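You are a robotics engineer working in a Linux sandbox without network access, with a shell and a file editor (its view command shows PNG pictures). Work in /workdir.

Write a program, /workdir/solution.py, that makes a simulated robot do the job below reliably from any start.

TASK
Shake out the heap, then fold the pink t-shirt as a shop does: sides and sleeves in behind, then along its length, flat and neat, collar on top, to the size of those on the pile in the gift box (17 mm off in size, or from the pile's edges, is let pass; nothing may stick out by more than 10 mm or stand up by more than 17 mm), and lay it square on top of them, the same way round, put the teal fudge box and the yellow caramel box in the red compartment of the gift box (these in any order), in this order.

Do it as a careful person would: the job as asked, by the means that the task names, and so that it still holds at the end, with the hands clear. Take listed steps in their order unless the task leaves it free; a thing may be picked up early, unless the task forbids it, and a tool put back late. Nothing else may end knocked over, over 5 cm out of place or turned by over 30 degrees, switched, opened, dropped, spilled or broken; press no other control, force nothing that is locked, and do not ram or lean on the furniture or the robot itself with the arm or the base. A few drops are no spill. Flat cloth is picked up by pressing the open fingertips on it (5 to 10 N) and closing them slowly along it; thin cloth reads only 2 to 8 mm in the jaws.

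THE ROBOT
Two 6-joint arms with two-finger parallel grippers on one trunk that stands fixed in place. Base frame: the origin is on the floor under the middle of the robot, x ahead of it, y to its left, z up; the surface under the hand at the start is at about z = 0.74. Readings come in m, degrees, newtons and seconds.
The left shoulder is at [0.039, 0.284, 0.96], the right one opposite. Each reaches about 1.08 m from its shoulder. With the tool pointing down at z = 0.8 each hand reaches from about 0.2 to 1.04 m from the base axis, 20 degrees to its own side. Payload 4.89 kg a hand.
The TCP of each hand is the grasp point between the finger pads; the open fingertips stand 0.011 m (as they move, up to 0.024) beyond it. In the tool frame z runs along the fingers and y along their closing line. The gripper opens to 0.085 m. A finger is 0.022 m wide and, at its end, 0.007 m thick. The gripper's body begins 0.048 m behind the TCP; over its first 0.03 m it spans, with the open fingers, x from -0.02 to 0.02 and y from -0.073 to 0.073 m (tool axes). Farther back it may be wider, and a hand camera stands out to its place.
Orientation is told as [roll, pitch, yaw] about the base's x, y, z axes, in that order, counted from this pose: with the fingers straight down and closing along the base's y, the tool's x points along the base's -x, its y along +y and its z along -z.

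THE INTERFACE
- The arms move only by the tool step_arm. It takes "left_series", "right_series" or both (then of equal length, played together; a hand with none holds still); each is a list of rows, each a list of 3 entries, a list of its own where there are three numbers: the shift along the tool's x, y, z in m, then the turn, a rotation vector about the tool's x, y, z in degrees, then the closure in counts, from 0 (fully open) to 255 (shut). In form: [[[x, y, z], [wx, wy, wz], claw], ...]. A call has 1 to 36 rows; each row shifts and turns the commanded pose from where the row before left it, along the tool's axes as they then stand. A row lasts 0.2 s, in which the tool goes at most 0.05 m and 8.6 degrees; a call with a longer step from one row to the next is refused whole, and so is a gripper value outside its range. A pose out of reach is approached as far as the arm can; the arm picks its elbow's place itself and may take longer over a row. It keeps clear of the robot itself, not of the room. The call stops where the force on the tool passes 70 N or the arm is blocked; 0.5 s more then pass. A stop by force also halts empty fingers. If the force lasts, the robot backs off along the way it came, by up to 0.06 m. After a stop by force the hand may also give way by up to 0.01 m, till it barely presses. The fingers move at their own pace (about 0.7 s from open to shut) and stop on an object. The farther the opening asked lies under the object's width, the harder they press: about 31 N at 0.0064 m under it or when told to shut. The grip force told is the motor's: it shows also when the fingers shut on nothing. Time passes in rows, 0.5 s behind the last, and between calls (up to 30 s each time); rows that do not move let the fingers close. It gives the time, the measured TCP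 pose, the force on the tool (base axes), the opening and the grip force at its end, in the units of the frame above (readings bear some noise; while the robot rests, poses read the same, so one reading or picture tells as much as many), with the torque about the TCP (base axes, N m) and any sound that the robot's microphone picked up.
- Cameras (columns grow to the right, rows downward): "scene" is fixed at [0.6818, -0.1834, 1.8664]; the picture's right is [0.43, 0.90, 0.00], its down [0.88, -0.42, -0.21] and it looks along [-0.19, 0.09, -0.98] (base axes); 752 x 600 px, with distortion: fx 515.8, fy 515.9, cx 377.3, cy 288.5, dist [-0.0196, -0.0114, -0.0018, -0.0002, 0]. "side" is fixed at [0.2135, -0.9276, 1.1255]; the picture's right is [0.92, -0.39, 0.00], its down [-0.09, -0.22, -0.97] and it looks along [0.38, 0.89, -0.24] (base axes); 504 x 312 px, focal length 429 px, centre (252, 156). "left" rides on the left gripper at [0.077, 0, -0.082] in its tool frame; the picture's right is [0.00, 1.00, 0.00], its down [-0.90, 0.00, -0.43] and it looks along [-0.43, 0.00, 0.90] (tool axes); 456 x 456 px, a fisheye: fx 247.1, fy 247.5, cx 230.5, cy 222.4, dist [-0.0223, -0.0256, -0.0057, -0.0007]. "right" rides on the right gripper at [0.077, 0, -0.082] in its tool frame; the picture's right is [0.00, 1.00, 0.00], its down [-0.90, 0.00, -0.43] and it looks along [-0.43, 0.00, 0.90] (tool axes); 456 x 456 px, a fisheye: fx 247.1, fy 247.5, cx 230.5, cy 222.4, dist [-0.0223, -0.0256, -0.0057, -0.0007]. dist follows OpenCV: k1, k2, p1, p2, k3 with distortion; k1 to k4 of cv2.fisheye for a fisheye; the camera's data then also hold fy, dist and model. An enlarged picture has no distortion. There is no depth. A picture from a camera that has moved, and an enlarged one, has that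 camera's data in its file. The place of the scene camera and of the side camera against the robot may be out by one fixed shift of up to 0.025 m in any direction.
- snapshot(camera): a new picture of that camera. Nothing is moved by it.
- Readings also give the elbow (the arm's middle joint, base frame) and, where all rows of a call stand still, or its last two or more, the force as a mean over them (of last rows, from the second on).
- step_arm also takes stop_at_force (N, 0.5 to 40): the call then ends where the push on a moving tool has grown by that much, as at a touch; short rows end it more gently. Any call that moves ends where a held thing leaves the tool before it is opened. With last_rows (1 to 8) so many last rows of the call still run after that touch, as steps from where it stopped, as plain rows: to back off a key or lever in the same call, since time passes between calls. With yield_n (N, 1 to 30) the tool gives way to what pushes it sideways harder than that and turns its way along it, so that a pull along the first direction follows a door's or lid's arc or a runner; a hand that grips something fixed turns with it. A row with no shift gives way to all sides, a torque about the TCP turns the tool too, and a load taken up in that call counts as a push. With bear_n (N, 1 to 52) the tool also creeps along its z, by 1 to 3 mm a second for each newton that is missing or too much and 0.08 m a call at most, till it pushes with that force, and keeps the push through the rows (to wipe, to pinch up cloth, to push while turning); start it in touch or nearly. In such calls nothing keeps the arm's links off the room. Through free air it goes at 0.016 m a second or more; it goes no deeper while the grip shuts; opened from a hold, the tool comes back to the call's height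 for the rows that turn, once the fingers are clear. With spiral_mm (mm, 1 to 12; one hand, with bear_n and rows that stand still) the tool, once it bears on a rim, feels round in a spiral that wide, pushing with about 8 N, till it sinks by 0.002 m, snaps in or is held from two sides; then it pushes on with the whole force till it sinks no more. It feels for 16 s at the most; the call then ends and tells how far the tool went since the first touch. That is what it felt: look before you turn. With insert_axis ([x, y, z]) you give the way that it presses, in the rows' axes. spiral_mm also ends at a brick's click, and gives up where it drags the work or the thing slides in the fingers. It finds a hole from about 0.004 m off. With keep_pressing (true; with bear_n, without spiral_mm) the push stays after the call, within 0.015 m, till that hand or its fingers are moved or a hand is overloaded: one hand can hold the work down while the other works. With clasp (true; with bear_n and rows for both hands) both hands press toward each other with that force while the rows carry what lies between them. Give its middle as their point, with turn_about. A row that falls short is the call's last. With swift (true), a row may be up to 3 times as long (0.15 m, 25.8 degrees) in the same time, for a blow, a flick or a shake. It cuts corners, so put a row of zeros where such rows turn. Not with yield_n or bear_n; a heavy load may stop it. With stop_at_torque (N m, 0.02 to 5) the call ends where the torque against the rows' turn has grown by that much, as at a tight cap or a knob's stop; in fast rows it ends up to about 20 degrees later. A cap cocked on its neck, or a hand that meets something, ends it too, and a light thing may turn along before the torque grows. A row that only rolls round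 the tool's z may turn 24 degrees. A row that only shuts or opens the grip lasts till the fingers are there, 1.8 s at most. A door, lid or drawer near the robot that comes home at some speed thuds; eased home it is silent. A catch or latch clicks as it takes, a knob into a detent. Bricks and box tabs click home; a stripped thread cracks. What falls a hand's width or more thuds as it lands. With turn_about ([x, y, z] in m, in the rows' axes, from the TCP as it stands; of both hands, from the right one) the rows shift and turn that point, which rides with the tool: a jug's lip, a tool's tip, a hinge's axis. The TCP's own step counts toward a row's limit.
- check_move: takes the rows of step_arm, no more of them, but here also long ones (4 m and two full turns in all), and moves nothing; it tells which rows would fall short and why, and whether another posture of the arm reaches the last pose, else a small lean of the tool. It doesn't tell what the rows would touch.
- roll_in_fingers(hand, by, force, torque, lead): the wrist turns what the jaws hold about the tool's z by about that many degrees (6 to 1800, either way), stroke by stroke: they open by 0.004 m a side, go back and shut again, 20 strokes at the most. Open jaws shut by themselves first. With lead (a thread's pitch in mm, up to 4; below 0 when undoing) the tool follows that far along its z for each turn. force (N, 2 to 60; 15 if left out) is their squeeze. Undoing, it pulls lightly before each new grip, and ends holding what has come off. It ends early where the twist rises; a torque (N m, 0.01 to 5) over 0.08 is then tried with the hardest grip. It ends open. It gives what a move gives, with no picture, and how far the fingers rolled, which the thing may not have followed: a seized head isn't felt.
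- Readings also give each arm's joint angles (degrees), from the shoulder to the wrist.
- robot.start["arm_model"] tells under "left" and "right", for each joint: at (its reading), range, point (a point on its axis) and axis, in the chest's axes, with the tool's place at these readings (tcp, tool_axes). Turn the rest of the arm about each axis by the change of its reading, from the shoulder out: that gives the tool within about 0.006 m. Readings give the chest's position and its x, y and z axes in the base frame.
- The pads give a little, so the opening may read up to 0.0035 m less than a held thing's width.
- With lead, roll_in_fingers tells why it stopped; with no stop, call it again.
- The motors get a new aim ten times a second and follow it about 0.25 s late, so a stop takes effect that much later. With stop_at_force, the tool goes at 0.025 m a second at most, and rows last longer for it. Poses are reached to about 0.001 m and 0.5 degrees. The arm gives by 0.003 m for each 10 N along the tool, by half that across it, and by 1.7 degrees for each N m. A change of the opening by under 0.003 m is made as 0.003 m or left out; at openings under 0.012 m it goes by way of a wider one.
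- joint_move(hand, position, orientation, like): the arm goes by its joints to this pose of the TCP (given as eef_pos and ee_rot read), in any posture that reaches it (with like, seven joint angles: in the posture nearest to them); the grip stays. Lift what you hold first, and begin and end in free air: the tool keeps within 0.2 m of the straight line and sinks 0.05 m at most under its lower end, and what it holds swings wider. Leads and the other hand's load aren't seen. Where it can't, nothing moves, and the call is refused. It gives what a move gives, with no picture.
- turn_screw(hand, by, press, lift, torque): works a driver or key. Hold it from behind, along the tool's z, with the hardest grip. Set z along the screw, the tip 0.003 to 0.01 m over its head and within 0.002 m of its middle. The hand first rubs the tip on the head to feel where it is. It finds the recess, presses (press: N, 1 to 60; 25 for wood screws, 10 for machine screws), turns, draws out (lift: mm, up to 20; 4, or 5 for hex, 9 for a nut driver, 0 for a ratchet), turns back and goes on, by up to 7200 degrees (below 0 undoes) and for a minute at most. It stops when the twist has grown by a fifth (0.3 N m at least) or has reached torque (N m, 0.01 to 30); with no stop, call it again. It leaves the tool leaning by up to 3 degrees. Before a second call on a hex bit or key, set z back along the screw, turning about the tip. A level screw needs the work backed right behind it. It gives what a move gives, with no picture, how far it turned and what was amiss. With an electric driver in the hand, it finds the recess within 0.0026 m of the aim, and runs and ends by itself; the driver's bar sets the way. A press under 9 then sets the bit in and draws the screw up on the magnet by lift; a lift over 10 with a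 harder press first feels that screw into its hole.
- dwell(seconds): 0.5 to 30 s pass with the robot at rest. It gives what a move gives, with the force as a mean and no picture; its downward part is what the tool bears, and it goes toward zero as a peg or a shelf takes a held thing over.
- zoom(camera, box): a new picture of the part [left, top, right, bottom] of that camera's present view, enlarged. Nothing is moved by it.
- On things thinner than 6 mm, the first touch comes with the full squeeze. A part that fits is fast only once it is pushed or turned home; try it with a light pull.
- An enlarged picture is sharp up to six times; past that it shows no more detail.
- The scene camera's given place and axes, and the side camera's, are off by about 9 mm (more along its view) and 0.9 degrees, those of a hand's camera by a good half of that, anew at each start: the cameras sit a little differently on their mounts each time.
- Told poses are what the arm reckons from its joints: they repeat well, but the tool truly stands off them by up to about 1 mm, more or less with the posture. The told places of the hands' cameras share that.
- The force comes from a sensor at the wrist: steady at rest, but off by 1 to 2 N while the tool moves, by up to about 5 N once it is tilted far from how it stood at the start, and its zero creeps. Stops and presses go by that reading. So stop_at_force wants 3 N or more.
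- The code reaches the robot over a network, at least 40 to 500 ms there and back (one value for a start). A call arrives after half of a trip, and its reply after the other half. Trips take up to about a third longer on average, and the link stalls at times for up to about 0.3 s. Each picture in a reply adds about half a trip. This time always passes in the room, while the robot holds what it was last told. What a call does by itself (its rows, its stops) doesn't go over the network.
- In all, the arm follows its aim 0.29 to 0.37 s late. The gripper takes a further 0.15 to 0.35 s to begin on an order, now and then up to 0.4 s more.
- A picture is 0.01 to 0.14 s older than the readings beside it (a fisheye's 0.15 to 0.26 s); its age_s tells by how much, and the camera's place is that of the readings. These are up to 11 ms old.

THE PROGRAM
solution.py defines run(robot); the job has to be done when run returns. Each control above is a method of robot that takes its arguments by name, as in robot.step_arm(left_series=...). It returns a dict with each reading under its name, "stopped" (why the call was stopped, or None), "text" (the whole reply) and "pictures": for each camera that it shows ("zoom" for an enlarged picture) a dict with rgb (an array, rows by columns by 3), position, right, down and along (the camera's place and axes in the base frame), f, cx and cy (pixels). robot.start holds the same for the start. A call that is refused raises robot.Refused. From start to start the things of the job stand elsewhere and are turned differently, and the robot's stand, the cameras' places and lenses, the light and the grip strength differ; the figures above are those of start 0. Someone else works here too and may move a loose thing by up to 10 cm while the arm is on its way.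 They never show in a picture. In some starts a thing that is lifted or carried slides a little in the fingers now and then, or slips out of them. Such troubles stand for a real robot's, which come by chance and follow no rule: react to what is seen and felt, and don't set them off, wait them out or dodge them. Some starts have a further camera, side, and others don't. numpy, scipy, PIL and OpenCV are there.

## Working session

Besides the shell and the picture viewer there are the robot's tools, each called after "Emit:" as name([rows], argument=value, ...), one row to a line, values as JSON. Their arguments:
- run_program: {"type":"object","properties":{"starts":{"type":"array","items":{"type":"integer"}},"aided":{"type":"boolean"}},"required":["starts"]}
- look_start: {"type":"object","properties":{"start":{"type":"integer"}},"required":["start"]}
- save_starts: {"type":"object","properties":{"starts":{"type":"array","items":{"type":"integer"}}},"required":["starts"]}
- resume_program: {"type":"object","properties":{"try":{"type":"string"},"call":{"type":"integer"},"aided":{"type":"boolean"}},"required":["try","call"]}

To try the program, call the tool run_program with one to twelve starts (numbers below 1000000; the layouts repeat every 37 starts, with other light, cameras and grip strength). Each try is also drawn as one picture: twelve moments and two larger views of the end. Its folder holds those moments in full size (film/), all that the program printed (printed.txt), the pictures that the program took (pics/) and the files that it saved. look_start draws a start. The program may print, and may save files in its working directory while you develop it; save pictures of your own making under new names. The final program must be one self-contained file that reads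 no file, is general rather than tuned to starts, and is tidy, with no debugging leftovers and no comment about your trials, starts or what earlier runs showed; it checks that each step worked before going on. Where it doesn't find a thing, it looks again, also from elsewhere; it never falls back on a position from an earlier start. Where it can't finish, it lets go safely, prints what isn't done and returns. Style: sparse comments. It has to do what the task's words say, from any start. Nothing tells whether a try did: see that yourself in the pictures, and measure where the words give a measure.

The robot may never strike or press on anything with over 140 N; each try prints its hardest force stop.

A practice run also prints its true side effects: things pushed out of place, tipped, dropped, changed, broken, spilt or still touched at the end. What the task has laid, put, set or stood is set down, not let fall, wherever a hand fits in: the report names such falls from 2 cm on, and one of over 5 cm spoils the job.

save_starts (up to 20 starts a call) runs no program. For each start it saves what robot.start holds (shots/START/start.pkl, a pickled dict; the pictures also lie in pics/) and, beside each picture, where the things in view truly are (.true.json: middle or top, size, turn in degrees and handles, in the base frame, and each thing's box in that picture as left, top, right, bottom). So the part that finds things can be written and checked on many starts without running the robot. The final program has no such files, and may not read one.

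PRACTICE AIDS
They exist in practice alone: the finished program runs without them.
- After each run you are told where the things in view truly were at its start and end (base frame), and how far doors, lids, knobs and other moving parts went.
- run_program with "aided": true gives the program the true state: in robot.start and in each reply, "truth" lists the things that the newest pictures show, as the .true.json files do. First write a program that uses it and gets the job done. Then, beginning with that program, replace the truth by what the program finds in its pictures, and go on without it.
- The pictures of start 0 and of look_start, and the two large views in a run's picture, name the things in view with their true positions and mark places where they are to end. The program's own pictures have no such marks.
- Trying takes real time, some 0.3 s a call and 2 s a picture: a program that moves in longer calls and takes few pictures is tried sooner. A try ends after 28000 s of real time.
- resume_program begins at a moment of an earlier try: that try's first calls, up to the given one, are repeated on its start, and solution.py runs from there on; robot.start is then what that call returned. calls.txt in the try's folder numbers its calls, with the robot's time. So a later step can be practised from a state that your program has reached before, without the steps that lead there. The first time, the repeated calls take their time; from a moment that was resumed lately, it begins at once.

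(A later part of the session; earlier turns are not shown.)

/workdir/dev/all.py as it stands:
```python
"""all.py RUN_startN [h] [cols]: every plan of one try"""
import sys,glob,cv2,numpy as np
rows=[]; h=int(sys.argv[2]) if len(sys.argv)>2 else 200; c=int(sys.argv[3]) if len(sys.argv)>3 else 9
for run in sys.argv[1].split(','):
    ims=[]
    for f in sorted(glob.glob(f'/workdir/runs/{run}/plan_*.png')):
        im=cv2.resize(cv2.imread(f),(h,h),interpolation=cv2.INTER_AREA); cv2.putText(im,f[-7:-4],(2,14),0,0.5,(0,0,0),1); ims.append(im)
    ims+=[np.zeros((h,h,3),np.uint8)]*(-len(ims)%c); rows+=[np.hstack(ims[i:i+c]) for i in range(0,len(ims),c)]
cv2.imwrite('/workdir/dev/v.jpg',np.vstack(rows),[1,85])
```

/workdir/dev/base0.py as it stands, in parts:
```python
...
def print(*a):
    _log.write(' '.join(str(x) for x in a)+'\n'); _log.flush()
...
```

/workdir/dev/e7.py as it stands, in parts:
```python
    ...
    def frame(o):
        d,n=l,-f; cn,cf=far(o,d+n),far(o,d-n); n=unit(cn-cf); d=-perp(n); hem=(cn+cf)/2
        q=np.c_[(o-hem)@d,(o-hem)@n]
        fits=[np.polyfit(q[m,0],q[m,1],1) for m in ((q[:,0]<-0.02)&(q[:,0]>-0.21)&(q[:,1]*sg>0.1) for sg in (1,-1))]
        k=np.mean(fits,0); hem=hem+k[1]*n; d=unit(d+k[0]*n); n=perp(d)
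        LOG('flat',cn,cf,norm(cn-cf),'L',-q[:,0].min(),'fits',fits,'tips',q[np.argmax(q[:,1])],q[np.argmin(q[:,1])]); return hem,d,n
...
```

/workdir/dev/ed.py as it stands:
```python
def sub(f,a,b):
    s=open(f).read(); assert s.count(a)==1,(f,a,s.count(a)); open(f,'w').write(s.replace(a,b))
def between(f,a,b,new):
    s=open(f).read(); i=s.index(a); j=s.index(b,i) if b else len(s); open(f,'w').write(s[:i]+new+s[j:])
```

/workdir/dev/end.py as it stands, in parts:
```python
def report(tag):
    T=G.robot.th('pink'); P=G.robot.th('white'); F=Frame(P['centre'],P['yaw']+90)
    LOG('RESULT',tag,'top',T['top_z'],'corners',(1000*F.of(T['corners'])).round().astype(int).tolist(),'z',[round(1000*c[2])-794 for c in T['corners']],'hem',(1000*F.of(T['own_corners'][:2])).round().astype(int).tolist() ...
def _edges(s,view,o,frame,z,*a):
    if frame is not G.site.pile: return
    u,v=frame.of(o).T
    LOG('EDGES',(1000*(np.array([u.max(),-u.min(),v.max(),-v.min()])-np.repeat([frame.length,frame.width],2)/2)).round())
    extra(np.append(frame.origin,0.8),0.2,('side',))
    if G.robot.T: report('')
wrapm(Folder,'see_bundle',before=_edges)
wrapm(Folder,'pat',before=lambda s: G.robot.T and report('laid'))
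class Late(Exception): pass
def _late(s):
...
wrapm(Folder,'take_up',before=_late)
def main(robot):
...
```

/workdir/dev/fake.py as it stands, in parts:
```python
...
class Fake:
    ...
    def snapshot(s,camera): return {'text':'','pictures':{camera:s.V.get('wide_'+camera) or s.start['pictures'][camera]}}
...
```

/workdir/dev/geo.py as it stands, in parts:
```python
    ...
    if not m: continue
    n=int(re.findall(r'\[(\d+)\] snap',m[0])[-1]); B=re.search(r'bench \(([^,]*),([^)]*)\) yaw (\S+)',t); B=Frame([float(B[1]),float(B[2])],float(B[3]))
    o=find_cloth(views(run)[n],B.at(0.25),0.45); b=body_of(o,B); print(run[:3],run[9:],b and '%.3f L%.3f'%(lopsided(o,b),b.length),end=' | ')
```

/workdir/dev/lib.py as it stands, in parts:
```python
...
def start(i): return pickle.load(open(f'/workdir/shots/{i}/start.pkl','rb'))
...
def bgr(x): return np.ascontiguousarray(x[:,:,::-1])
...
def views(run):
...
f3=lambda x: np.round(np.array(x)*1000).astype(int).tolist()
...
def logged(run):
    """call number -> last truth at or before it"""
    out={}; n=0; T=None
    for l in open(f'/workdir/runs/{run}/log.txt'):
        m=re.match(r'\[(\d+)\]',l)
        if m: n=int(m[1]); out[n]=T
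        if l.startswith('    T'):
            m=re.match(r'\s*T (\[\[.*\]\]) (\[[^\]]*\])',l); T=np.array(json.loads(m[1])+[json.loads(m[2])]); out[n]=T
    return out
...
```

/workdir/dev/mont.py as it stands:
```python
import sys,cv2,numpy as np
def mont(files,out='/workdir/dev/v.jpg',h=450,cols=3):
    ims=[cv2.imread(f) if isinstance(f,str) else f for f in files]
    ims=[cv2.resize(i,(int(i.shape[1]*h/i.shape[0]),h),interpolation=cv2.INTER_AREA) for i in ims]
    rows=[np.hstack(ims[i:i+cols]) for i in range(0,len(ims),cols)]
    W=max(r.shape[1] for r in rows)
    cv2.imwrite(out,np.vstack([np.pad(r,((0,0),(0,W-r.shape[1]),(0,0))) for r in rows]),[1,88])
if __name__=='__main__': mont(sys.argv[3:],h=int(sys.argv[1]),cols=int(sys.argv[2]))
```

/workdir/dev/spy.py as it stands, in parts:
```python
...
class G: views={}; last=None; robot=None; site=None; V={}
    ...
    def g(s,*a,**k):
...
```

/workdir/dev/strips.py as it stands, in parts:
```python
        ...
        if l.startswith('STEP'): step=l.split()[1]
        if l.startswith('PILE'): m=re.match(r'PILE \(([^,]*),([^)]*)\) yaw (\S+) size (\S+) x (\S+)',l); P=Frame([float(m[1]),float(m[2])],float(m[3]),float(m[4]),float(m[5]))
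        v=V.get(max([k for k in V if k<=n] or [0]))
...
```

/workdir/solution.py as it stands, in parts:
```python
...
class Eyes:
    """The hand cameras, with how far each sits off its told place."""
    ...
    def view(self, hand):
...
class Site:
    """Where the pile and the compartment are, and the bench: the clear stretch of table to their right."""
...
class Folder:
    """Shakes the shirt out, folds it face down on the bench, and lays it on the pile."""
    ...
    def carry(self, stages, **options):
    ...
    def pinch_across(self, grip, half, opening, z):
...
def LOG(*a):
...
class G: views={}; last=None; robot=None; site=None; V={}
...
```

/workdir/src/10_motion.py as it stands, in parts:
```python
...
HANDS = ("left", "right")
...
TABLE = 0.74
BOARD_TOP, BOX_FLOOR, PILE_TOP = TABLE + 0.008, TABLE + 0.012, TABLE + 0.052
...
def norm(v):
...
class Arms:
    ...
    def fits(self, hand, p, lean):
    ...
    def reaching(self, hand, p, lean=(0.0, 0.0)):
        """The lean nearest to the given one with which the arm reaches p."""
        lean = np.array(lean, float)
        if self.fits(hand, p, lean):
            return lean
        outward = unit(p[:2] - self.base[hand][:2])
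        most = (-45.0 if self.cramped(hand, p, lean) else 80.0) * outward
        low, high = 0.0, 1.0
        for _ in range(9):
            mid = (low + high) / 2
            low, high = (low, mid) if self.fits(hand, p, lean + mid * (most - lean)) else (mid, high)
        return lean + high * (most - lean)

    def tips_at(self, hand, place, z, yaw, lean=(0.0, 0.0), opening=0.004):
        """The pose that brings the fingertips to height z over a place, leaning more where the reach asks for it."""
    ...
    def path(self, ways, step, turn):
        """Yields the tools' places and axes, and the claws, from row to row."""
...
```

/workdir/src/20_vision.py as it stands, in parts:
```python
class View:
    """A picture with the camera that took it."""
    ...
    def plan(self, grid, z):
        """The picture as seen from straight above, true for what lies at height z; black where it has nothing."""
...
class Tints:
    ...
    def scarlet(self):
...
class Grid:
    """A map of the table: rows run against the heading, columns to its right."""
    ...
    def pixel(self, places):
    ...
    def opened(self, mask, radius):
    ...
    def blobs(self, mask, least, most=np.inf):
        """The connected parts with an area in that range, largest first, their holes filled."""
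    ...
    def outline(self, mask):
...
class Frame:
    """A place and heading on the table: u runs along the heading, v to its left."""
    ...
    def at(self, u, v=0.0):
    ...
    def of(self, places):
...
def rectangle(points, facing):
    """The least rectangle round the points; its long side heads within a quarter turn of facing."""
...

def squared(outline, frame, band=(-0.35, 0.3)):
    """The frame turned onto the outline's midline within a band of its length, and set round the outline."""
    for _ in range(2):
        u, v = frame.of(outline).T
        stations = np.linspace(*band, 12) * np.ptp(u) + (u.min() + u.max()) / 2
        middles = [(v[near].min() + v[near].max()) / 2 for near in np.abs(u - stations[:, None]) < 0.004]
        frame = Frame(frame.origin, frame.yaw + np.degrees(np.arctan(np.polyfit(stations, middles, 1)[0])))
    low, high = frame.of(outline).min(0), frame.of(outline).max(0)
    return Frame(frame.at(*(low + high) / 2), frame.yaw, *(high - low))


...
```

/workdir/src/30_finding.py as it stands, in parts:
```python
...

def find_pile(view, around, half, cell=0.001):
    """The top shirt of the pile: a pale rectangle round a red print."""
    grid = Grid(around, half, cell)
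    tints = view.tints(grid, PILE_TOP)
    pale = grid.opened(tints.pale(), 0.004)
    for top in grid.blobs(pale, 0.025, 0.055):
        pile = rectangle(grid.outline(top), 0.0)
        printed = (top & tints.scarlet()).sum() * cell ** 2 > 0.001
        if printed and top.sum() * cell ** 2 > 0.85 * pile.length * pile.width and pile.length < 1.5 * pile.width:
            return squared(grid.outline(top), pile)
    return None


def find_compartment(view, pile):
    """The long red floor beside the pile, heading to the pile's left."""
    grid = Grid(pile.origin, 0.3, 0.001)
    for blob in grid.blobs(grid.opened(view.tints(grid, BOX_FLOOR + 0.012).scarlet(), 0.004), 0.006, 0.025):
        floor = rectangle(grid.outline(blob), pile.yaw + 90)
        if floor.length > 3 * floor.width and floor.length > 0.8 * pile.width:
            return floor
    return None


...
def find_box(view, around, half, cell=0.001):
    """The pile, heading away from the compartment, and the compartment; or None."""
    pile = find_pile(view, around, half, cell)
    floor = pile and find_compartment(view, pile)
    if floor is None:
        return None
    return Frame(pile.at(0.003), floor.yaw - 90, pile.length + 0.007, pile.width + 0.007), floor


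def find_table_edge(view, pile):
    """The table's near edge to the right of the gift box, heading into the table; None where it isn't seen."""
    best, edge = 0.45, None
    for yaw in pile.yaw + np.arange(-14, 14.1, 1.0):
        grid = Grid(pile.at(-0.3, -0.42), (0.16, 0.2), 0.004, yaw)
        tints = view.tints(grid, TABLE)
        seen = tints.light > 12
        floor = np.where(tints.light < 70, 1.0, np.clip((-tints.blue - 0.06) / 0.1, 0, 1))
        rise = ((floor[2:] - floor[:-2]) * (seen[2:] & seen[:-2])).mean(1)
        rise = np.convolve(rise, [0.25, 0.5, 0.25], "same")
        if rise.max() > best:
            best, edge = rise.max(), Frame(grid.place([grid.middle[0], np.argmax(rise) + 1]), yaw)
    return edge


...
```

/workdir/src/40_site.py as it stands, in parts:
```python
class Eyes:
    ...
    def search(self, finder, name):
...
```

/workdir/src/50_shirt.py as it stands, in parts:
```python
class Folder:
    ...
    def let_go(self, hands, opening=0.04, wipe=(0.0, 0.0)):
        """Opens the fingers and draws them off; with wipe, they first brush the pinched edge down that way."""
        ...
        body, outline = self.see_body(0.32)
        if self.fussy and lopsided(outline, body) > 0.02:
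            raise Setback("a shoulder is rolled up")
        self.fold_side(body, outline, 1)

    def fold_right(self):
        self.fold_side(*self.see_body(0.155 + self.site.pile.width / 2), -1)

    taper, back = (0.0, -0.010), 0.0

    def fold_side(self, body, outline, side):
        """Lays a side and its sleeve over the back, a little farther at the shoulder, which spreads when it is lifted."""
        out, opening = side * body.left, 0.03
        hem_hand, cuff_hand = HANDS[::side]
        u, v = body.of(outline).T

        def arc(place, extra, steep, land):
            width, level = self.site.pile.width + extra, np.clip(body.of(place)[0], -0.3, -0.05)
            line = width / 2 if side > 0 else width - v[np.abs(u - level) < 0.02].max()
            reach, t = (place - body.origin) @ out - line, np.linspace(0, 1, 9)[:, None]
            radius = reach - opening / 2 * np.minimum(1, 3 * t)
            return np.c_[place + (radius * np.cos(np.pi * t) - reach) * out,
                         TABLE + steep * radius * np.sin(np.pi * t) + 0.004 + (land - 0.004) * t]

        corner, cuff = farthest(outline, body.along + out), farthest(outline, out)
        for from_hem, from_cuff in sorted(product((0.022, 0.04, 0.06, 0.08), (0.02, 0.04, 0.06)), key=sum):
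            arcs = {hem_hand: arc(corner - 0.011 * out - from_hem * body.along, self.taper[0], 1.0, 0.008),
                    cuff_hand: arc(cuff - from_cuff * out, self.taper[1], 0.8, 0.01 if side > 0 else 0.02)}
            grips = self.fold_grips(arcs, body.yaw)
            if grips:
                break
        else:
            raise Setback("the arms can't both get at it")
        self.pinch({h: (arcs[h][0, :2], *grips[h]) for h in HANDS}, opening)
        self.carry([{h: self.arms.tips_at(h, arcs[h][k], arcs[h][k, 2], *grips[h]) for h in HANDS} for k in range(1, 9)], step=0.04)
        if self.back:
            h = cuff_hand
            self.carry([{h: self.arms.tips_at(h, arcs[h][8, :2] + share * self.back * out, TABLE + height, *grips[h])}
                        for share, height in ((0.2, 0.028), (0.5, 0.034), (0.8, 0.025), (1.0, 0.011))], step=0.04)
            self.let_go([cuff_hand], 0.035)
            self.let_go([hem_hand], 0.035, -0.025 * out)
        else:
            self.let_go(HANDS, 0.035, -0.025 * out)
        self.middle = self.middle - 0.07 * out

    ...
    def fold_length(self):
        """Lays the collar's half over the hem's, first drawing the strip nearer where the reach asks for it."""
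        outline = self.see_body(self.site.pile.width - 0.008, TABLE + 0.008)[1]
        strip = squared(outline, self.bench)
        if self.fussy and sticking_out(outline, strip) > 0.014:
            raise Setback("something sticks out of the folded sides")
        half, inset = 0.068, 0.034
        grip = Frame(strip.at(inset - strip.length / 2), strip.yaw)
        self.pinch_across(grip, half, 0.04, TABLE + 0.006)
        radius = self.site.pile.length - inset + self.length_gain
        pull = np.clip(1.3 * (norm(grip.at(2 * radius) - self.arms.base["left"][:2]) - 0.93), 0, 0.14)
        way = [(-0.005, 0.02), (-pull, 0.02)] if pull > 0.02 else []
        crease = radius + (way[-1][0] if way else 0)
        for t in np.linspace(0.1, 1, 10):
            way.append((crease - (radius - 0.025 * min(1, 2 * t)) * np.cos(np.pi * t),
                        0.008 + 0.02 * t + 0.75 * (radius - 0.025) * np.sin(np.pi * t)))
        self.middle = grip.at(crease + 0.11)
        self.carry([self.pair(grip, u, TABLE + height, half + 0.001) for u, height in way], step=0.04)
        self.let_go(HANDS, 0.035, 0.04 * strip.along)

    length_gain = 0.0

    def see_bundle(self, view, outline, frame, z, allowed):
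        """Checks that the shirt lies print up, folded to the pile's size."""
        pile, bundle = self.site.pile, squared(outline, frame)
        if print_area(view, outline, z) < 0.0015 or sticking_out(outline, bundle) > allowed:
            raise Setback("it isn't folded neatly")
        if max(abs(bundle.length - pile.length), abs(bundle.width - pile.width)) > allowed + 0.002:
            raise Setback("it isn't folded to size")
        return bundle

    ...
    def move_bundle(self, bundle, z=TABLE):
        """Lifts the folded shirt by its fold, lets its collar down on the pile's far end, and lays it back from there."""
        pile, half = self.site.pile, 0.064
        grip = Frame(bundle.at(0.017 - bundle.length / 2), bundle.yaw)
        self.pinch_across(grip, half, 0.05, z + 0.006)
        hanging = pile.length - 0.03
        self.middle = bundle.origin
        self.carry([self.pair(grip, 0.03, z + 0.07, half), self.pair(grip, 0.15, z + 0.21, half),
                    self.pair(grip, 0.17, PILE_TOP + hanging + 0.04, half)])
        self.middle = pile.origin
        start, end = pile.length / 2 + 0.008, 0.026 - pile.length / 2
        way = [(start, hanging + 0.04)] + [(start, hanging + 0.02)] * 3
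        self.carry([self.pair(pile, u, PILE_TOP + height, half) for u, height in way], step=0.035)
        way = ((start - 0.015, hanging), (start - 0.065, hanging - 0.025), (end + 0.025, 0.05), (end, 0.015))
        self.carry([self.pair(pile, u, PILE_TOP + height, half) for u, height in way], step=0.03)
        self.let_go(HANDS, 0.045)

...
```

```bash
cd /workdir && python3 - <<'E'
exec(open('dev/ed.py').read())
H='src/50_shirt.py'
sub(H,"    taper, back = (0.0, -0.010), 0.0\n\n","")
sub(H,"self.taper[0]","0.0"); sub(H,"self.taper[1]","-0.012")
between(H,"        if self.back:","        self.middle = self.middle - 0.07 * out","        self.let_go(HANDS, 0.035, -0.025 * out)\n")
sub(H,"    length_gain = 0.0\n\n",""); sub(H," + self.length_gain","")
sub(H,"start, end = pile.length / 2 + 0.008, 0.026 - pile.length / 2","start, end = pile.length / 2 + 0.012, 0.031 - pile.length / 2")
E
grep -nE "^(SITE|PILE|BUNDLE|HEIGHT|STEP lay)" runs/026_start2/log.txt | cut -c1-260; awk '/^\[[0-9]+\]/{l=$0} /^BUNDLE/{print l}' runs/026_start2/log.txt | cut -c1-120; grep -n "snapshot" runs/026_start2/calls.txt | tail -5; cat build.sh; cat dev/log.py 2>/dev/null | head -50; ls dev; python3 - <<'E'
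exec(open('/workdir/dev/lib.py').read())
class R: start=start(0)
A=Arms(R)
for z in (0.82,0.9,1.02):
    print(z,[(l,round(max(D for D in np.arange(.8,1.2,.002) if A.fits('left',np.array([.06+D,.42,z]),(l,0))),3)) for l in (0,20,30,40,50,60,70,80)])
print([i for i in range(20) if 'side' in start(i)['pictures']])
E
```

```text
26:HEIGHT left [-0.0011  0.0007 -0.0076]
27:SITE {'left': array([-0.0011,  0.0007, -0.0076]), 'right': array([-0.0038, -0.0062, -0.    ])} bench (0.4857,-0.1870) yaw 0.5 size 0.0000 x 0.0000 edge (0.5108,0.0068) yaw -44.5 size 0.0000 x 0.0000
33:PILE (1.0424,0.1043) yaw -41.6 size 0.2302 x 0.1971 | COMP (0.9211,0.2104) yaw 48.4 size 0.2367 x 0.0527
143:HEIGHT right [-0.0038 -0.0062 -0.007 ]
232:STEP lay_on_pile call 73
238:PILE (1.0414,0.1046) yaw -41.5 size 0.2291 x 0.1967 | COMP (0.9205,0.2099) yaw 48.5 size 0.2365 x 0.0524
244:BUNDLE (0.7210,-0.1891) yaw 0.9 size 0.2102 x 0.1808 out 0.0025 print 0.0037 vs pile [-0.045  -0.4323] 42.4
401:HEIGHT right [-0.0038 -0.0062 -0.0052]
491:STEP lay_on_pile call 151
497:PILE (1.0416,0.1041) yaw -41.5 size 0.2301 x 0.1943 | COMP (0.9207,0.2101) yaw 48.5 size 0.2365 x 0.0526
503:BUNDLE (0.7404,-0.1888) yaw 0.1 size 0.2309 x 0.1770 out 0.0026 print 0.0036 vs pile [-0.0316 -0.4189] 41.6
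[77] snapshot n=0 {'camera': 'right'} wall 986 t=None
[155] snapshot n=0 {'camera': 'right'} wall 1912 t=None
129:129 286.2 s snapshot
137:137 307.4 s snapshot
145:145 327.8 s snapshot
153:153 347.2 s snapshot
155:155 350.3 s snapshot
#!/bin/bash
cd /workdir
if [ -n "$1" ]; then cat src/*.py dev/dbg.py dev/known.py dev/spy.py "$@" > solution.py; else cat src/*.py > solution.py; fi
all.py
base0.py
bund.py
carry.py
cuffs.py
dbg.py
dry.py
e1.py
e2.py
e3.py
e4.py
e5.py
e6.py
e7.py
e8.py
ed.py
end.py
fake.py
full.py
geo.py
held.py
known.py
lg.sh
lib.py
m0.jpg
m12.jpg
m18.jpg
m6.jpg
mkstate.py
mont.py
probe.py
res.py
sheet.py
side.jpg
spans.py
spy.py
state.py
strips.py
sum.sh
sweets.py
v.jpg
v1.py
v2.jpg
var.py
viz.py
0.82 [(0, np.float64(0.908)), (20, np.float64(0.99)), (30, np.float64(1.022)), (40, np.float64(1.048)), (50, np.float64(1.064)), (60, np.float64(1.068)), (70, np.float64(1.064)), (80, np.float64(1.048))]
0.9 [(0, np.float64(0.894)), (20, np.float64(0.98)), (30, np.float64(1.016)), (40, np.float64(1.046)), (50, np.float64(1.066)), (60, np.float64(1.076)), (70, np.float64(1.074)), (80, np.float64(1.064))]
1.02 [(0, np.float64(0.856)), (20, np.float64(0.952)), (30, np.float64(0.992)), (40, np.float64(1.028)), (50, np.float64(1.054)), (60, np.float64(1.07)), (70, np.float64(1.076)), (80, np.float64(1.072))]
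[0, 1, 2, 3, 4, 5, 6, 7, 8, 9, 10, 11, 12, 13, 14, 15, 16, 17, 18, 19]
```

```bash
cd /workdir && cat dev/dbg.py | head -60; grep -h "^PILE" runs/02[4-7]_start*/log.txt | awk '{print $6, $8}' | sort -k2 | uniq -c | awk '{printf "%s/%s ", $2,$3}' | cut -c1-1500; cat > /tmp/t.py <<'E'
exec(open('/workdir/dev/lib.py').read())
ims=[]
for run in ('026_start2','026_start15','026_start10','026_start13'):
    t=open(f'/workdir/runs/{run}/log.txt').read(); n=int(re.findall(r'\[(\d+)\] snap',t[:t.index('\nPILE')])[-1]); m=re.search(r'PILE \(([^,]*),([^)]*)\) yaw (\S+) size (\S+) x (\S+)',t); P=Frame([float(m[1]),float(m[2])],float(m[3]),float(m[4]),float(m[5]))
    v=views(run)[n]; g=Grid(P.origin,0.17,0.0008,P.yaw); im=bgr(v.plan(g,PILE_TOP))
    cv2.polylines(im,[g.pixel([P.at(a*.1145,b*.0945) for a,b in ((1,1),(1,-1),(-1,-1),(-1,1))]).astype(np.int32)],1,(255,0,0)); ims.append(im); print(run,P.length,P.width,P.of(v.position))
cv2.imwrite('/workdir/dev/v.jpg',np.hstack(ims))
E
python3 /tmp/t.py
```

```text
import time


_log=open('log.txt','w')
def LOG(*a):
    _log.write(' '.join(str(x) for x in a)+'\n'); _log.flush()
class Spy:
    def __init__(s,r):
        s.r=r; s.start=r.start; s.Refused=r.Refused; s.n=0; s.t0=time.time(); s.T={}; s.keep(r.start)
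    def keep(s,o):
        for t in o.get('truth') or []: s.T[t['name']]=t
    def __getattr__(s,name):
        f=getattr(s.r,name)
        def call(**kw):
            o=f(**kw); s.n+=1; s.keep(o)
            n=max([len(v) for k,v in kw.items() if k.endswith('series')]+[0])
            opt={k:v for k,v in kw.items() if not k.endswith('series')}
            LOG(f"[{s.n}] {name} n={n} {opt} wall {time.time()-s.t0:.0f} t={o.get('time')}")
            for h in HANDS:
                if h+'_series' in kw: LOG('    ',h,o[h+'_eef_pos'],o[h+'_ee_rot'],o[h+'_ft_force'],o[h+'_opening'],o[h+'_grasp_force'])
            for ln in o['text'].split('\n'):
                if ln and not ln.startswith(('left_','right_','time','chest','pictures','left joints allow','right joints allow','truth','taken','stops so far')) and 'f, cx and cy' not in ln: LOG('     >',ln[:200])
            if name=='step_arm' or name=='zoom':
                for t in o.get('truth') or []:
                    if 'pink' in t['name'] and t!=getattr(s,'_l',None): LOG('    T',t['own_corners'],t['neck'],t['lies_open'],t['top_z']); s._l=t
            return o
        return call
    def th(s,k): return next(v for n,v in s.T.items() if k in n)
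def zoom_at(robot,c,p,half):
    d=np.asarray(p)-c['position']; z=d@c['along']; u=np.array([c['cx']+c['f']*(d@c['right'])/z,c['cy']+c['f']*(d@c['down'])/z]); r=half*c['f']/z
    return robot.zoom(camera='scene',box=[int(x) for x in (max(0,u[0]-r),max(0,u[1]-r),min(752,u[0]+r),min(600,u[1]+r))])['pictures']['zoom']
0.2301/0.1883 0.2285/0.1885 0.2277/0.1890 0.2281/0.1891 0.2285/0.1892 0.2288/0.1892 0.2284/0.1894 0.2279/0.1896 0.2287/0.1896 0.2290/0.1896 0.2277/0.1897 0.2296/0.1897 0.2281/0.1898 0.2289/0.1898 0.2290/0.1898 0.2291/0.1898 0.2285/0.1901 0.2282/0.1902 0.2285/0.1902 0.2286/0.1902 0.2297/0.1902 0.2277/0.1903 0.2280/0.1903 0.2285/0.1903 0.2288/0.1903 0.2297/0.1903 0.2304/0.1904 0.2316/0.1904 0.2286/0.1905 0.2291/0.1906 0.2306/0.1906 0.2281/0.1907 0.2283/0.1907 0.2308/0.1907 0.2287/0.1908 0.2301/0.1908 0.2285/0.1909 0.2289/0.1909 0.2294/0.1909 0.2297/0.1909 0.2311/0.1909 0.2289/0.1910 0.2295/0.1910 0.2296/0.1910 0.2297/0.1910 0.2304/0.1910 0.2327/0.1910 0.2286/0.1911 0.2290/0.1911 0.2292/0.1911 0.2294/0.1911 0.2296/0.1912 0.2291/0.1913 0.2288/0.1914 0.2299/0.1914 0.2282/0.1916 0.2323/0.1916 0.2310/0.1923 0.2322/0.1923 0.2309/0.1925 0.2309/0.1926 0.2308/0.1928 0.2306/0.1929 0.2311/0.1929 0.2318/0.1931 0.2312/0.1934 0.2301/0.1943 0.2291/0.1967 0.2302/0.1971 0.2307/0.1980 
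026_start2 0.2302 0.1971 [-0.2498065  -0.08810749]
026_start15 0.2285 0.1892 [-0.06646624  0.00039691]
026_start10 0.2288 0.1914 [-0.16036542 -0.05756787]
026_start13 0.2288 0.1892 [-0.04989945 -0.00103809]
```

View /workdir/dev/v.jpg

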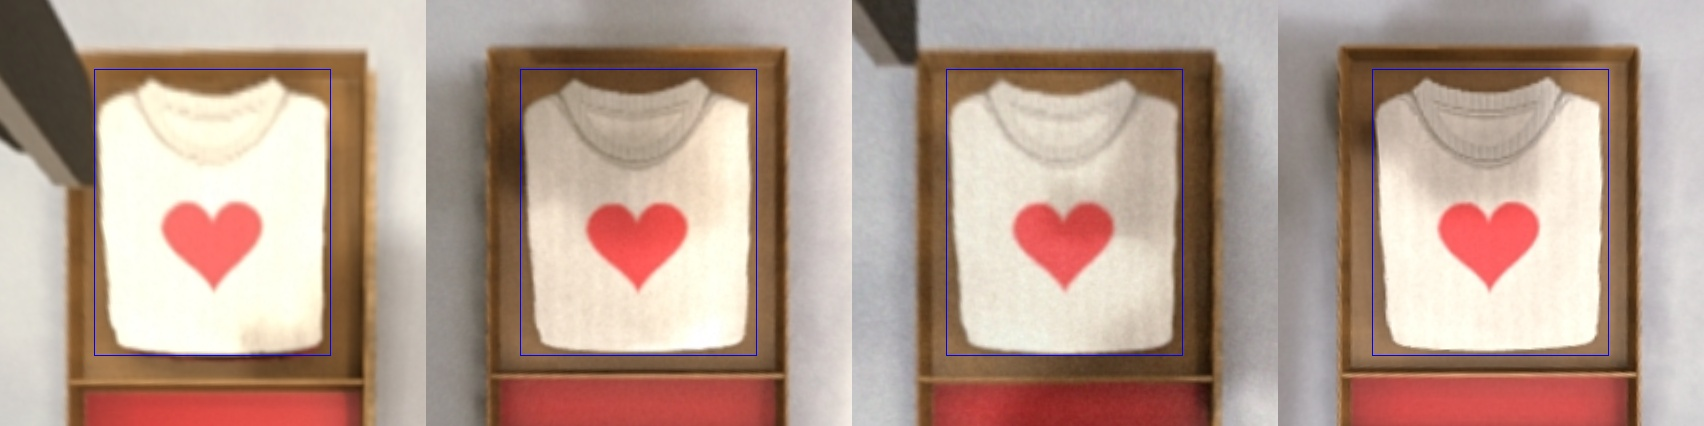

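```bash
cd /workdir && python3 - <<'E'
exec(open('dev/ed.py').read())
F='src/30_finding.py'
between(F,"def find_pile","def find_compartment",'''def find_pile(view, around, half, cell=0.001):
    """The outline of the pile's top shirt: a pale rectangle round a red print."""
    grid = Grid(around, half, cell)
    tints = view.tints(grid, PILE_TOP)
    pale = grid.opened(tints.pale(), 0.004)
    for top in grid.blobs(pale, 0.025, 0.055):
        pile = rectangle(grid.outline(top), 0.0)
        printed = (top & tints.scarlet()).sum() * cell ** 2 > 0.001
        if printed and top.sum() * cell ** 2 > 0.85 * pile.length * pile.width and pile.length < 1.5 * pile.width:
            return grid.outline(top)
    return None


''')
between(F,"    pile = find_pile(view, around, half, cell)","def find_table_edge",'''    outline = find_pile(view, around, half, cell)
    floor = None if outline is None else find_compartment(view, rectangle(outline, 0.0))
    if floor is None:
        return None
    pile = boxed(outline, Frame(floor.origin, floor.yaw - 90))
    return Frame(pile.at(0.003), pile.yaw, pile.length + 0.007, pile.width + 0.007), floor


''')
V='src/20_vision.py'
sub(V,"""    low, high = frame.of(outline).min(0), frame.of(outline).max(0)
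    return Frame(frame.at(*(low + high) / 2), frame.yaw, *(high - low))
""","""    return boxed(outline, frame)
""")
sub(V,"def squared(",'''def boxed(outline, frame):
    """The frame, at its heading, set round the outline."""
    low, high = frame.of(outline).min(0), frame.of(outline).max(0)
    return Frame(frame.at(*(low + high) / 2), frame.yaw, *(high - low))


def squared(''')
sub('src/10_motion.py',"else 80.0) * outward","else 68.0) * outward")
E
cat > /tmp/t.py <<'E'
exec(open('/workdir/dev/lib.py').read())
for d in sorted(glob.glob('/workdir/runs/02[67]_start*')):
    run=os.path.basename(d)
    t=open(f'/workdir/runs/{run}/log.txt').read(); n=int(re.findall(r'\[(\d+)\] snap',t[:t.index('\nPILE')])[-1]); m=re.search(r'PILE \(([^,]*),([^)]*)\) yaw (\S+) size (\S+) x (\S+)',t); P=Frame([float(m[1]),float(m[2])],float(m[3]),float(m[4]),float(m[5]))
    b=find_box(views(run)[n],P.origin,0.32)[0]; print(run[9:],f3([P.length,P.width,b.length,b.width]),f3(P.of(b.origin)),end=' | ')
E
python3 /tmp/t.py
cat > dev/swing.py <<'E'
def setup(robot):
    S=Site.__new__(Site); S.arms=A=Arms(robot); S.eyes=Eyes(A); G.site=S
    S.eyes.offset={'left':np.array([-0.0011,0.0007,-0.0076]),'right':np.array([-0.0038,-0.0062,-0.0052])}
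    S.bench=Frame((0.4857,-0.1870),0.5); S.edge=Frame((0.5108,0.0068),-44.5); S.heap=S.bench.at(0.25); S.heap_views=[]
    S.pile=Frame((1.0416,0.1041),-41.5,0.229,0.19); S.compartment=Frame((0.9207,0.2101),48.5,0.2365,0.0526)
    return S,A,Folder(S)
def shot(tag):
    P=G.site.pile; c=G.robot.start['pictures'].get('scene') or G.scene
    o=G.robot.snapshot(camera='scene'); report(tag); G.last=View(o['pictures']['scene']); plan(P.origin,0.2,0.81,P.yaw)
def main(robot):
    S,A,F=setup(robot); G.scene=None; pile=S.pile; half=0.064
    bundle=Frame((0.7404,-0.1888),0.1,0.2309,0.177); z=TABLE
    grip = Frame(bundle.at(0.017 - bundle.length / 2), bundle.yaw)
    F.pinch_across(grip, half, 0.05, z + 0.006)
    hanging = pile.length - 0.03
    F.carry([F.pair(grip, 0.03, z + 0.07, half), F.pair(grip, 0.15, z + 0.21, half), F.pair(grip, 0.17, PILE_TOP + hanging + 0.04, half)])
    F.carry([F.pair(pile,-0.06,PILE_TOP+hanging+0.04,half)])
    for far in np.arange(0.12,-0.1,-0.005):
        p=F.pair(pile,far,PILE_TOP+0.23,half)
        if all(A.fits(h,q.p,q.lean) and norm(q.lean)<62 for h,q in p.items()): break
    LOG('FAR',far,{h:q.lean for h,q in p.items()})
    lean={h:q.lean for h,q in p.items()}
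    def pair(u,hgt,share=1):
        return {h:A.tips_at(h,pile.at(u,side*half),PILE_TOP+hgt,pile.yaw-90*side,share*lean[h]-(1-share)*15*side*pile.left) for h,side in zip(HANDS,(1,-1))}
    H=0.235; end=0.031-pile.length/2
    for tag,rows in TRIALS.items():
        F.carry([pair(end+0.03,0.08,0.7),pair(far+rows[0][0],H)]+[pair(far+rows[0][0],H)]*4)
        F.carry([pair(far+du,H+dz,1 if dz>-0.1 else 0.8) for du,dz in rows[1:]],step=0.145,turn=25)
        F.carry([pair(end,0.018,0.6)],step=0.03)
        shot(tag)
TRIALS={'still':[(0,0),(0,-0.03),(-0.02,-0.06),(-0.04,-0.1),(-0.06,-0.14),(-0.08,-0.18)],
 'A':[(-0.2,0),(-0.1,0),(0,0),(-0.03,-0.1),(-0.08,-0.19)],
 'A2':[(-0.26,0),(-0.13,0),(0,0),(0,-0.1),(-0.08,-0.19)],
 'B':[(0,0),(-0.06,0),(-0.12,0),(-0.06,0),(0,0),(-0.04,-0.1),(-0.08,-0.19)],
 'B2':[(0,0),(-0.1,0),(-0.2,0),(-0.1,0),(0,0),(-0.04,-0.1),(-0.08,-0.19)],
 'B3':[(0,0),(-0.1,0),(-0.2,0),(-0.1,0),(0,-0.05),(-0.07,-0.17)],
 'C':[(-0.14,0),(0,0),(-0.07,-0.12),(-0.08,-0.19)],
 'D':[(0,0),(-0.13,0),(-0.13,0),(0,0),(0,-0.08),(-0.08,-0.19)],
}
E
sed -n '1,/^class Late/p' dev/end.py | head -n -1 > dev/rep.py; ./build.sh dev/rep.py dev/swing.py; python3 -m py_compile solution.py
```

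```text
10 [229, 191, 228, 191] [-1, 1] | 12 [230, 190, 231, 191] [1, 1] | 13 [229, 189, 229, 190] [0, 1] | 14 [232, 190, 232, 191] [0, 1] | 15 [228, 189, 228, 190] [0, 1] | 17 [229, 190, 229, 192] [0, 1] | 2 [230, 197, 229, 197] [0, 2] | 3 [229, 191, 230, 192] [1, 1] | 4 [231, 193, 231, 194] [0, 1] | 6 [229, 191, 229, 192] [0, 1] | 8 [229, 191, 229, 192] [0, 1] | 9 [228, 190, 229, 191] [0, 1] | 0 [229, 190, 229, 191] [0, 1] | 1 [229, 191, 229, 191] [0, 1] | 11 [230, 191, 231, 192] [0, 1] | 12 [229, 190, 230, 191] [1, 1] | 16 [228, 188, 230, 189] [-1, 1] | 17 [228, 190, 229, 192] [1, 1] | 3 [229, 190, 229, 191] [0, 1] | 4 [231, 192, 232, 194] [1, 1] | 6 [230, 191, 230, 192] [0, 1] | 7 [231, 191, 231, 192] [1, 1] | 8 [230, 190, 229, 192] [0, 1] | 9 [228, 190, 228, 190] [0, 1] | 
```

Emit:
resume_program(try="026_start2", call=155, aided=true)

```text
start 2: the program ran to its end; ended at 421 s after 37 calls; force stops 0; side effects: gift tee is still touched; picture: runs/028_start2/film.png
truly, at the start (base frame, m): pink t-shirt middle [0.613, -0.433, 0.772], its own corners (two of the hem, then the upper outer ends) [[0.562, -0.493, 0.741], [0.606, -0.435, 0.741], [0.719, -0.466, 0.741], [0.52, -0.419, 0.741]], the middle of its top edge [0.688, -0.388, 0.745], 21% lying open; teal fudge box middle [0.905, 0.309, 0.76], turned -132.0 degrees; red compartment of the gift box top [0.923, 0.212, 0.752], turned -132.0 degrees; yellow caramel box middle [0.825, 0.22, 0.76], turned -132.0 degrees
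truly, at the end (base frame, m): pink t-shirt middle [1.036, 0.131, 0.806], its own corners (two of the hem, then the upper outer ends) [[1.143, 0.148, 0.793], [1.079, 0.065, 0.801], [1.078, 0.098, 0.804], [1.109, 0.095, 0.802]], the middle of its top edge [1.121, 0.063, 0.795], 26% lying open; teal fudge box middle [0.905, 0.309, 0.76], turned -132.0 degrees; red compartment of the gift box top [0.923, 0.212, 0.752], turned -132.0 degrees; yellow caramel box middle [0.825, 0.22, 0.76], turned -132.0 degrees; present board middle [1.001, 0.143, 0.744], turned -132.0 degrees; brown gift box middle [1.025, 0.122, 0.762], turned -132.0 degrees; folded white t-shirt middle [1.044, 0.103, 0.783], turned -131.0 degrees; folded red t-shirt middle [1.053, 0.099, 0.762], turned -132.0 degrees; red checked napkin middle [1.418, 0.296, 0.76], its own corners [[1.361, 0.387, 0.741], [1.347, 0.295, 0.741], [1.335, 0.268, 0.741], [1.547, 0.267, 0.741]], 26% lying open
```

```bash
cd /workdir; grep -E "^(FAR|RESULT|SETB|.*Error|     > )" runs/028_start2/log.txt | cut -c1-170 | head -30; grep -E "swift" runs/028_start2/log.txt | cut -c1-80; grep -B4 "swift" runs/028_start2/log.txt | grep -o "t=.*" | tr '\n' ' '; python3 dev/all.py 028_start2 400 4
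```

```text
FAR 0.004999999999999893 {'left': array([ 56.66118568, -16.3136012 ]), 'right': array([43.94744921, 24.0019162 ])}
RESULT still top 0.864 corners [[-91, 89], [-89, -88], [37, -47], [40, 101]] z [16, 23, 11, 7] hem [[-12, 90], [-41, -5]] neck [ 9. 11.]
RESULT A top 0.843 corners [[-94, 89], [-88, -87], [75, -70], [65, 107]] z [18, 23, 11, -8] hem [[39, 96], [28, -10]] neck [84. 10.]
RESULT A2 top 0.841 corners [[-93, 90], [-88, -87], [74, -63], [48, 132]] z [15, 22, 7, -4] hem [[44, 98], [11, -2]] neck [75. 19.]
RESULT B top 0.841 corners [[-94, 89], [-90, -86], [89, -75], [58, 125]] z [16, 22, 9, -8] hem [[51, 100], [36, -8]] neck [89. 11.]
RESULT B2 top 0.842 corners [[-92, 91], [-89, -87], [69, -88], [57, 121]] z [17, 23, 4, -8] hem [[49, 99], [44, -17]] neck [85.  6.]
RESULT B3 top 0.841 corners [[-93, 90], [-88, -86], [80, -84], [70, 104]] z [15, 23, 7, -6] hem [[47, 97], [55, -7]] neck [87.  5.]
RESULT C top 0.843 corners [[-104, 102], [-107, -81], [36, -88], [36, 97]] z [9, 9, 9, -6] hem [[4, 98], [12, -9]] neck [47.  9.]
RESULT D top 0.839 corners [[-85, 97], [-88, -87], [77, -78], [42, 137]] z [-1, 21, 6, -12] hem [[45, 99], [51, -6]] neck [84. 20.]
[1] step_arm n=7 {'swift': True} wall 2 t=352.8
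[7] step_arm n=5 {'swift': True} wall 110 t=370.8
[11] step_arm n=4 {'swift': True} wall 158 t=377.2
[15] step_arm n=4 {'swift': True} wall 209 t=384.1
[19] step_arm n=6 {'swift': True} wall 268 t=391.4
[23] step_arm n=6 {'swift': True} wall 325 t=399.2
[27] step_arm n=6 {'swift': True} wall 379 t=405.9
[31] step_arm n=4 {'swift': True} wall 436 t=412.4
[35] step_arm n=5 {'swift': True} wall 494 t=419.0
t=352.8 t=368.9 t=370.8 t=375.4 t=377.2 t=382.1 t=384.1 t=388.5 t=391.4 t=396.7 t=399.2 t=403.6 t=405.9 t=410.3 t=412.4 t=416.8 t=419.0 
```

View /workdir/dev/v.jpg

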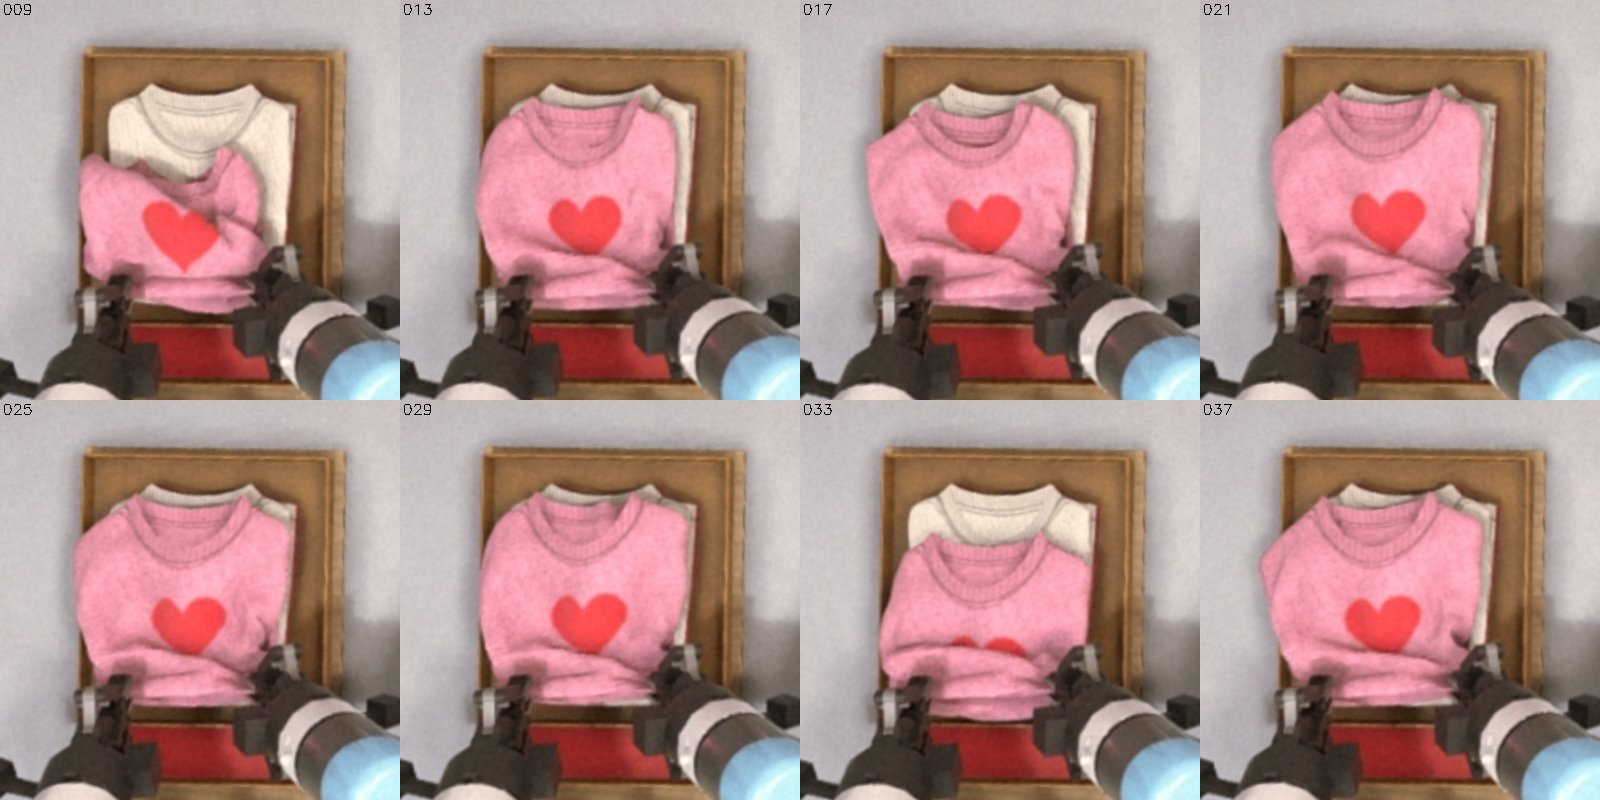

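```bash
cd /workdir && python3 - <<'E'
t=open('dev/swing.py').read()
t=t[:t.index('TRIALS={')]+'''TRIALS={
 'B':[(0,0),(-0.06,0),(-0.12,0),(-0.06,0),(0,0),(-0.04,-0.1),(-0.08,-0.19)],
 'F':[(0,0),(-0.08,0),(-0.16,0),(-0.08,0),(0,-0.02),(-0.04,-0.15),(-0.08,-0.2)],
 'G':[(0,0),(-0.08,0),(-0.16,0),(-0.08,0),(0,0),(-0.05,-0.06),(-0.09,-0.19)],
 'H':[(-0.16,0),(-0.08,0),(0,0),(-0.08,0),(-0.16,0),(-0.08,0),(0,0),(-0.04,-0.1),(-0.08,-0.19)],
 'I':[(0,0),(-0.07,0),(-0.14,0),(0,0),(-0.04,-0.1),(-0.08,-0.19)],
 'J':[(0,0),(-0.04,0),(-0.08,0),(-0.04,0),(0,0),(-0.04,-0.09),(-0.08,-0.18)],
 'K':[(0,0),(-0.06,0),(-0.12,0),(-0.06,0),(0,0),(-0.05,-0.12),(-0.09,-0.16)],
 'L':[(0,0),(-0.06,0),(-0.12,0),(-0.06,0),(0,-0.04),(-0.02,-0.12),(-0.06,-0.15)],
 'M':[(0,0),(-0.06,0),(-0.12,0),(-0.06,0),(0,0),(-0.07,-0.1),(-0.12,-0.19)],
}
'''
t=t.replace("F.carry([pair(end,0.018,0.6)],step=0.03)","F.carry([F.pair(pile,end,PILE_TOP+0.018,half)],step=0.03)")
open('dev/swing.py','w').write(t)
E
./build.sh dev/rep.py dev/swing.py; python3 -m py_compile solution.py
```

```text
(no output)
```

Emit:
resume_program(try="026_start2", call=155, aided=true)

```text
start 2: the program ran to its end; ended at 434 s after 41 calls; force stops 0; side effects: gift tee is still touched; picture: runs/029_start2/film.png
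truly, at the start (base frame, m): pink t-shirt middle [0.613, -0.433, 0.772], its own corners (two of the hem, then the upper outer ends) [[0.562, -0.493, 0.741], [0.606, -0.435, 0.741], [0.719, -0.466, 0.741], [0.52, -0.419, 0.741]], the middle of its top edge [0.688, -0.388, 0.745], 21% lying open; teal fudge box middle [0.905, 0.309, 0.76], turned -132.0 degrees; red compartment of the gift box top [0.923, 0.212, 0.752], turned -132.0 degrees; yellow caramel box middle [0.825, 0.22, 0.76], turned -132.0 degrees
truly, at the end (base frame, m): pink t-shirt middle [1.018, 0.136, 0.805], its own corners (two of the hem, then the upper outer ends) [[1.121, 0.147, 0.802], [1.052, 0.064, 0.801], [1.058, 0.104, 0.806], [1.086, 0.106, 0.799]], the middle of its top edge [1.092, 0.057, 0.795], 26% lying open; teal fudge box middle [0.905, 0.309, 0.76], turned -132.0 degrees; red compartment of the gift box top [0.923, 0.212, 0.752], turned -132.0 degrees; yellow caramel box middle [0.825, 0.219, 0.76], turned -132.0 degrees; present board middle [1.001, 0.143, 0.744], turned -132.0 degrees; brown gift box middle [1.025, 0.122, 0.762], turned -132.0 degrees; folded white t-shirt middle [1.044, 0.103, 0.783], turned -131.0 degrees; folded red t-shirt middle [1.053, 0.099, 0.762], turned -132.0 degrees; red checked napkin middle [1.418, 0.296, 0.76], its own corners [[1.361, 0.387, 0.741], [1.347, 0.295, 0.741], [1.335, 0.268, 0.741], [1.547, 0.267, 0.741]], 26% lying open
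```

```bash
cd /workdir; grep -E "^(FAR|RESULT|SETB|.*Error|     > )" runs/029_start2/log.txt | cut -c1-170 | head -30; python3 dev/all.py 029_start2 340 5
```

```text
FAR 0.004999999999999893 {'left': array([ 56.66118568, -16.3136012 ]), 'right': array([43.94744921, 24.0019162 ])}
RESULT B top 0.84 corners [[-106, 80], [-104, -72], [84, -82], [65, 105]] z [2, 5, 8, -5] hem [[41, 98], [40, -21]] neck [88. -2.]
RESULT F top 0.839 corners [[-90, 87], [-88, -87], [108, -83], [61, 133]] z [8, 23, 9, -5] hem [[68, 95], [67, -24]] neck [109.   4.]
RESULT G top 0.839 corners [[-97, 96], [-103, -79], [73, -85], [30, 130]] z [1, 0, 9, -13] hem [[34, 96], [28, -19]] neck [80.  2.]
RESULT H top 0.84 corners [[-92, 87], [-92, -83], [94, -85], [83, 95]] z [15, 0, 8, -3] hem [[59, 79], [57, -26]] neck [103.  -2.]
RESULT I top 0.84 corners [[-90, 87], [-89, -85], [90, -89], [80, 96]] z [13, 24, 9, -4] hem [[58, 78], [57, -30]] neck [98. -2.]
RESULT J top 0.84 corners [[-97, 90], [-102, -74], [75, -78], [29, 135]] z [5, 0, 9, -12] hem [[38, 87], [40, -14]] neck [81. 10.]
RESULT K top 0.839 corners [[-102, 89], [-99, -78], [72, -92], [36, 129]] z [5, 0, 9, -10] hem [[43, 83], [49, -23]] neck [84.  3.]
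RESULT L top 0.842 corners [[-93, 89], [-101, -74], [67, -82], [79, 100]] z [3, 9, 8, -3] hem [[52, 86], [42, -12]] neck [65. 14.]
RESULT M top 0.84 corners [[-101, 98], [-110, -81], [47, -97], [54, 96]] z [9, 5, 9, -1] hem [[29, 84], [32, -24]] neck [66. -3.]
```

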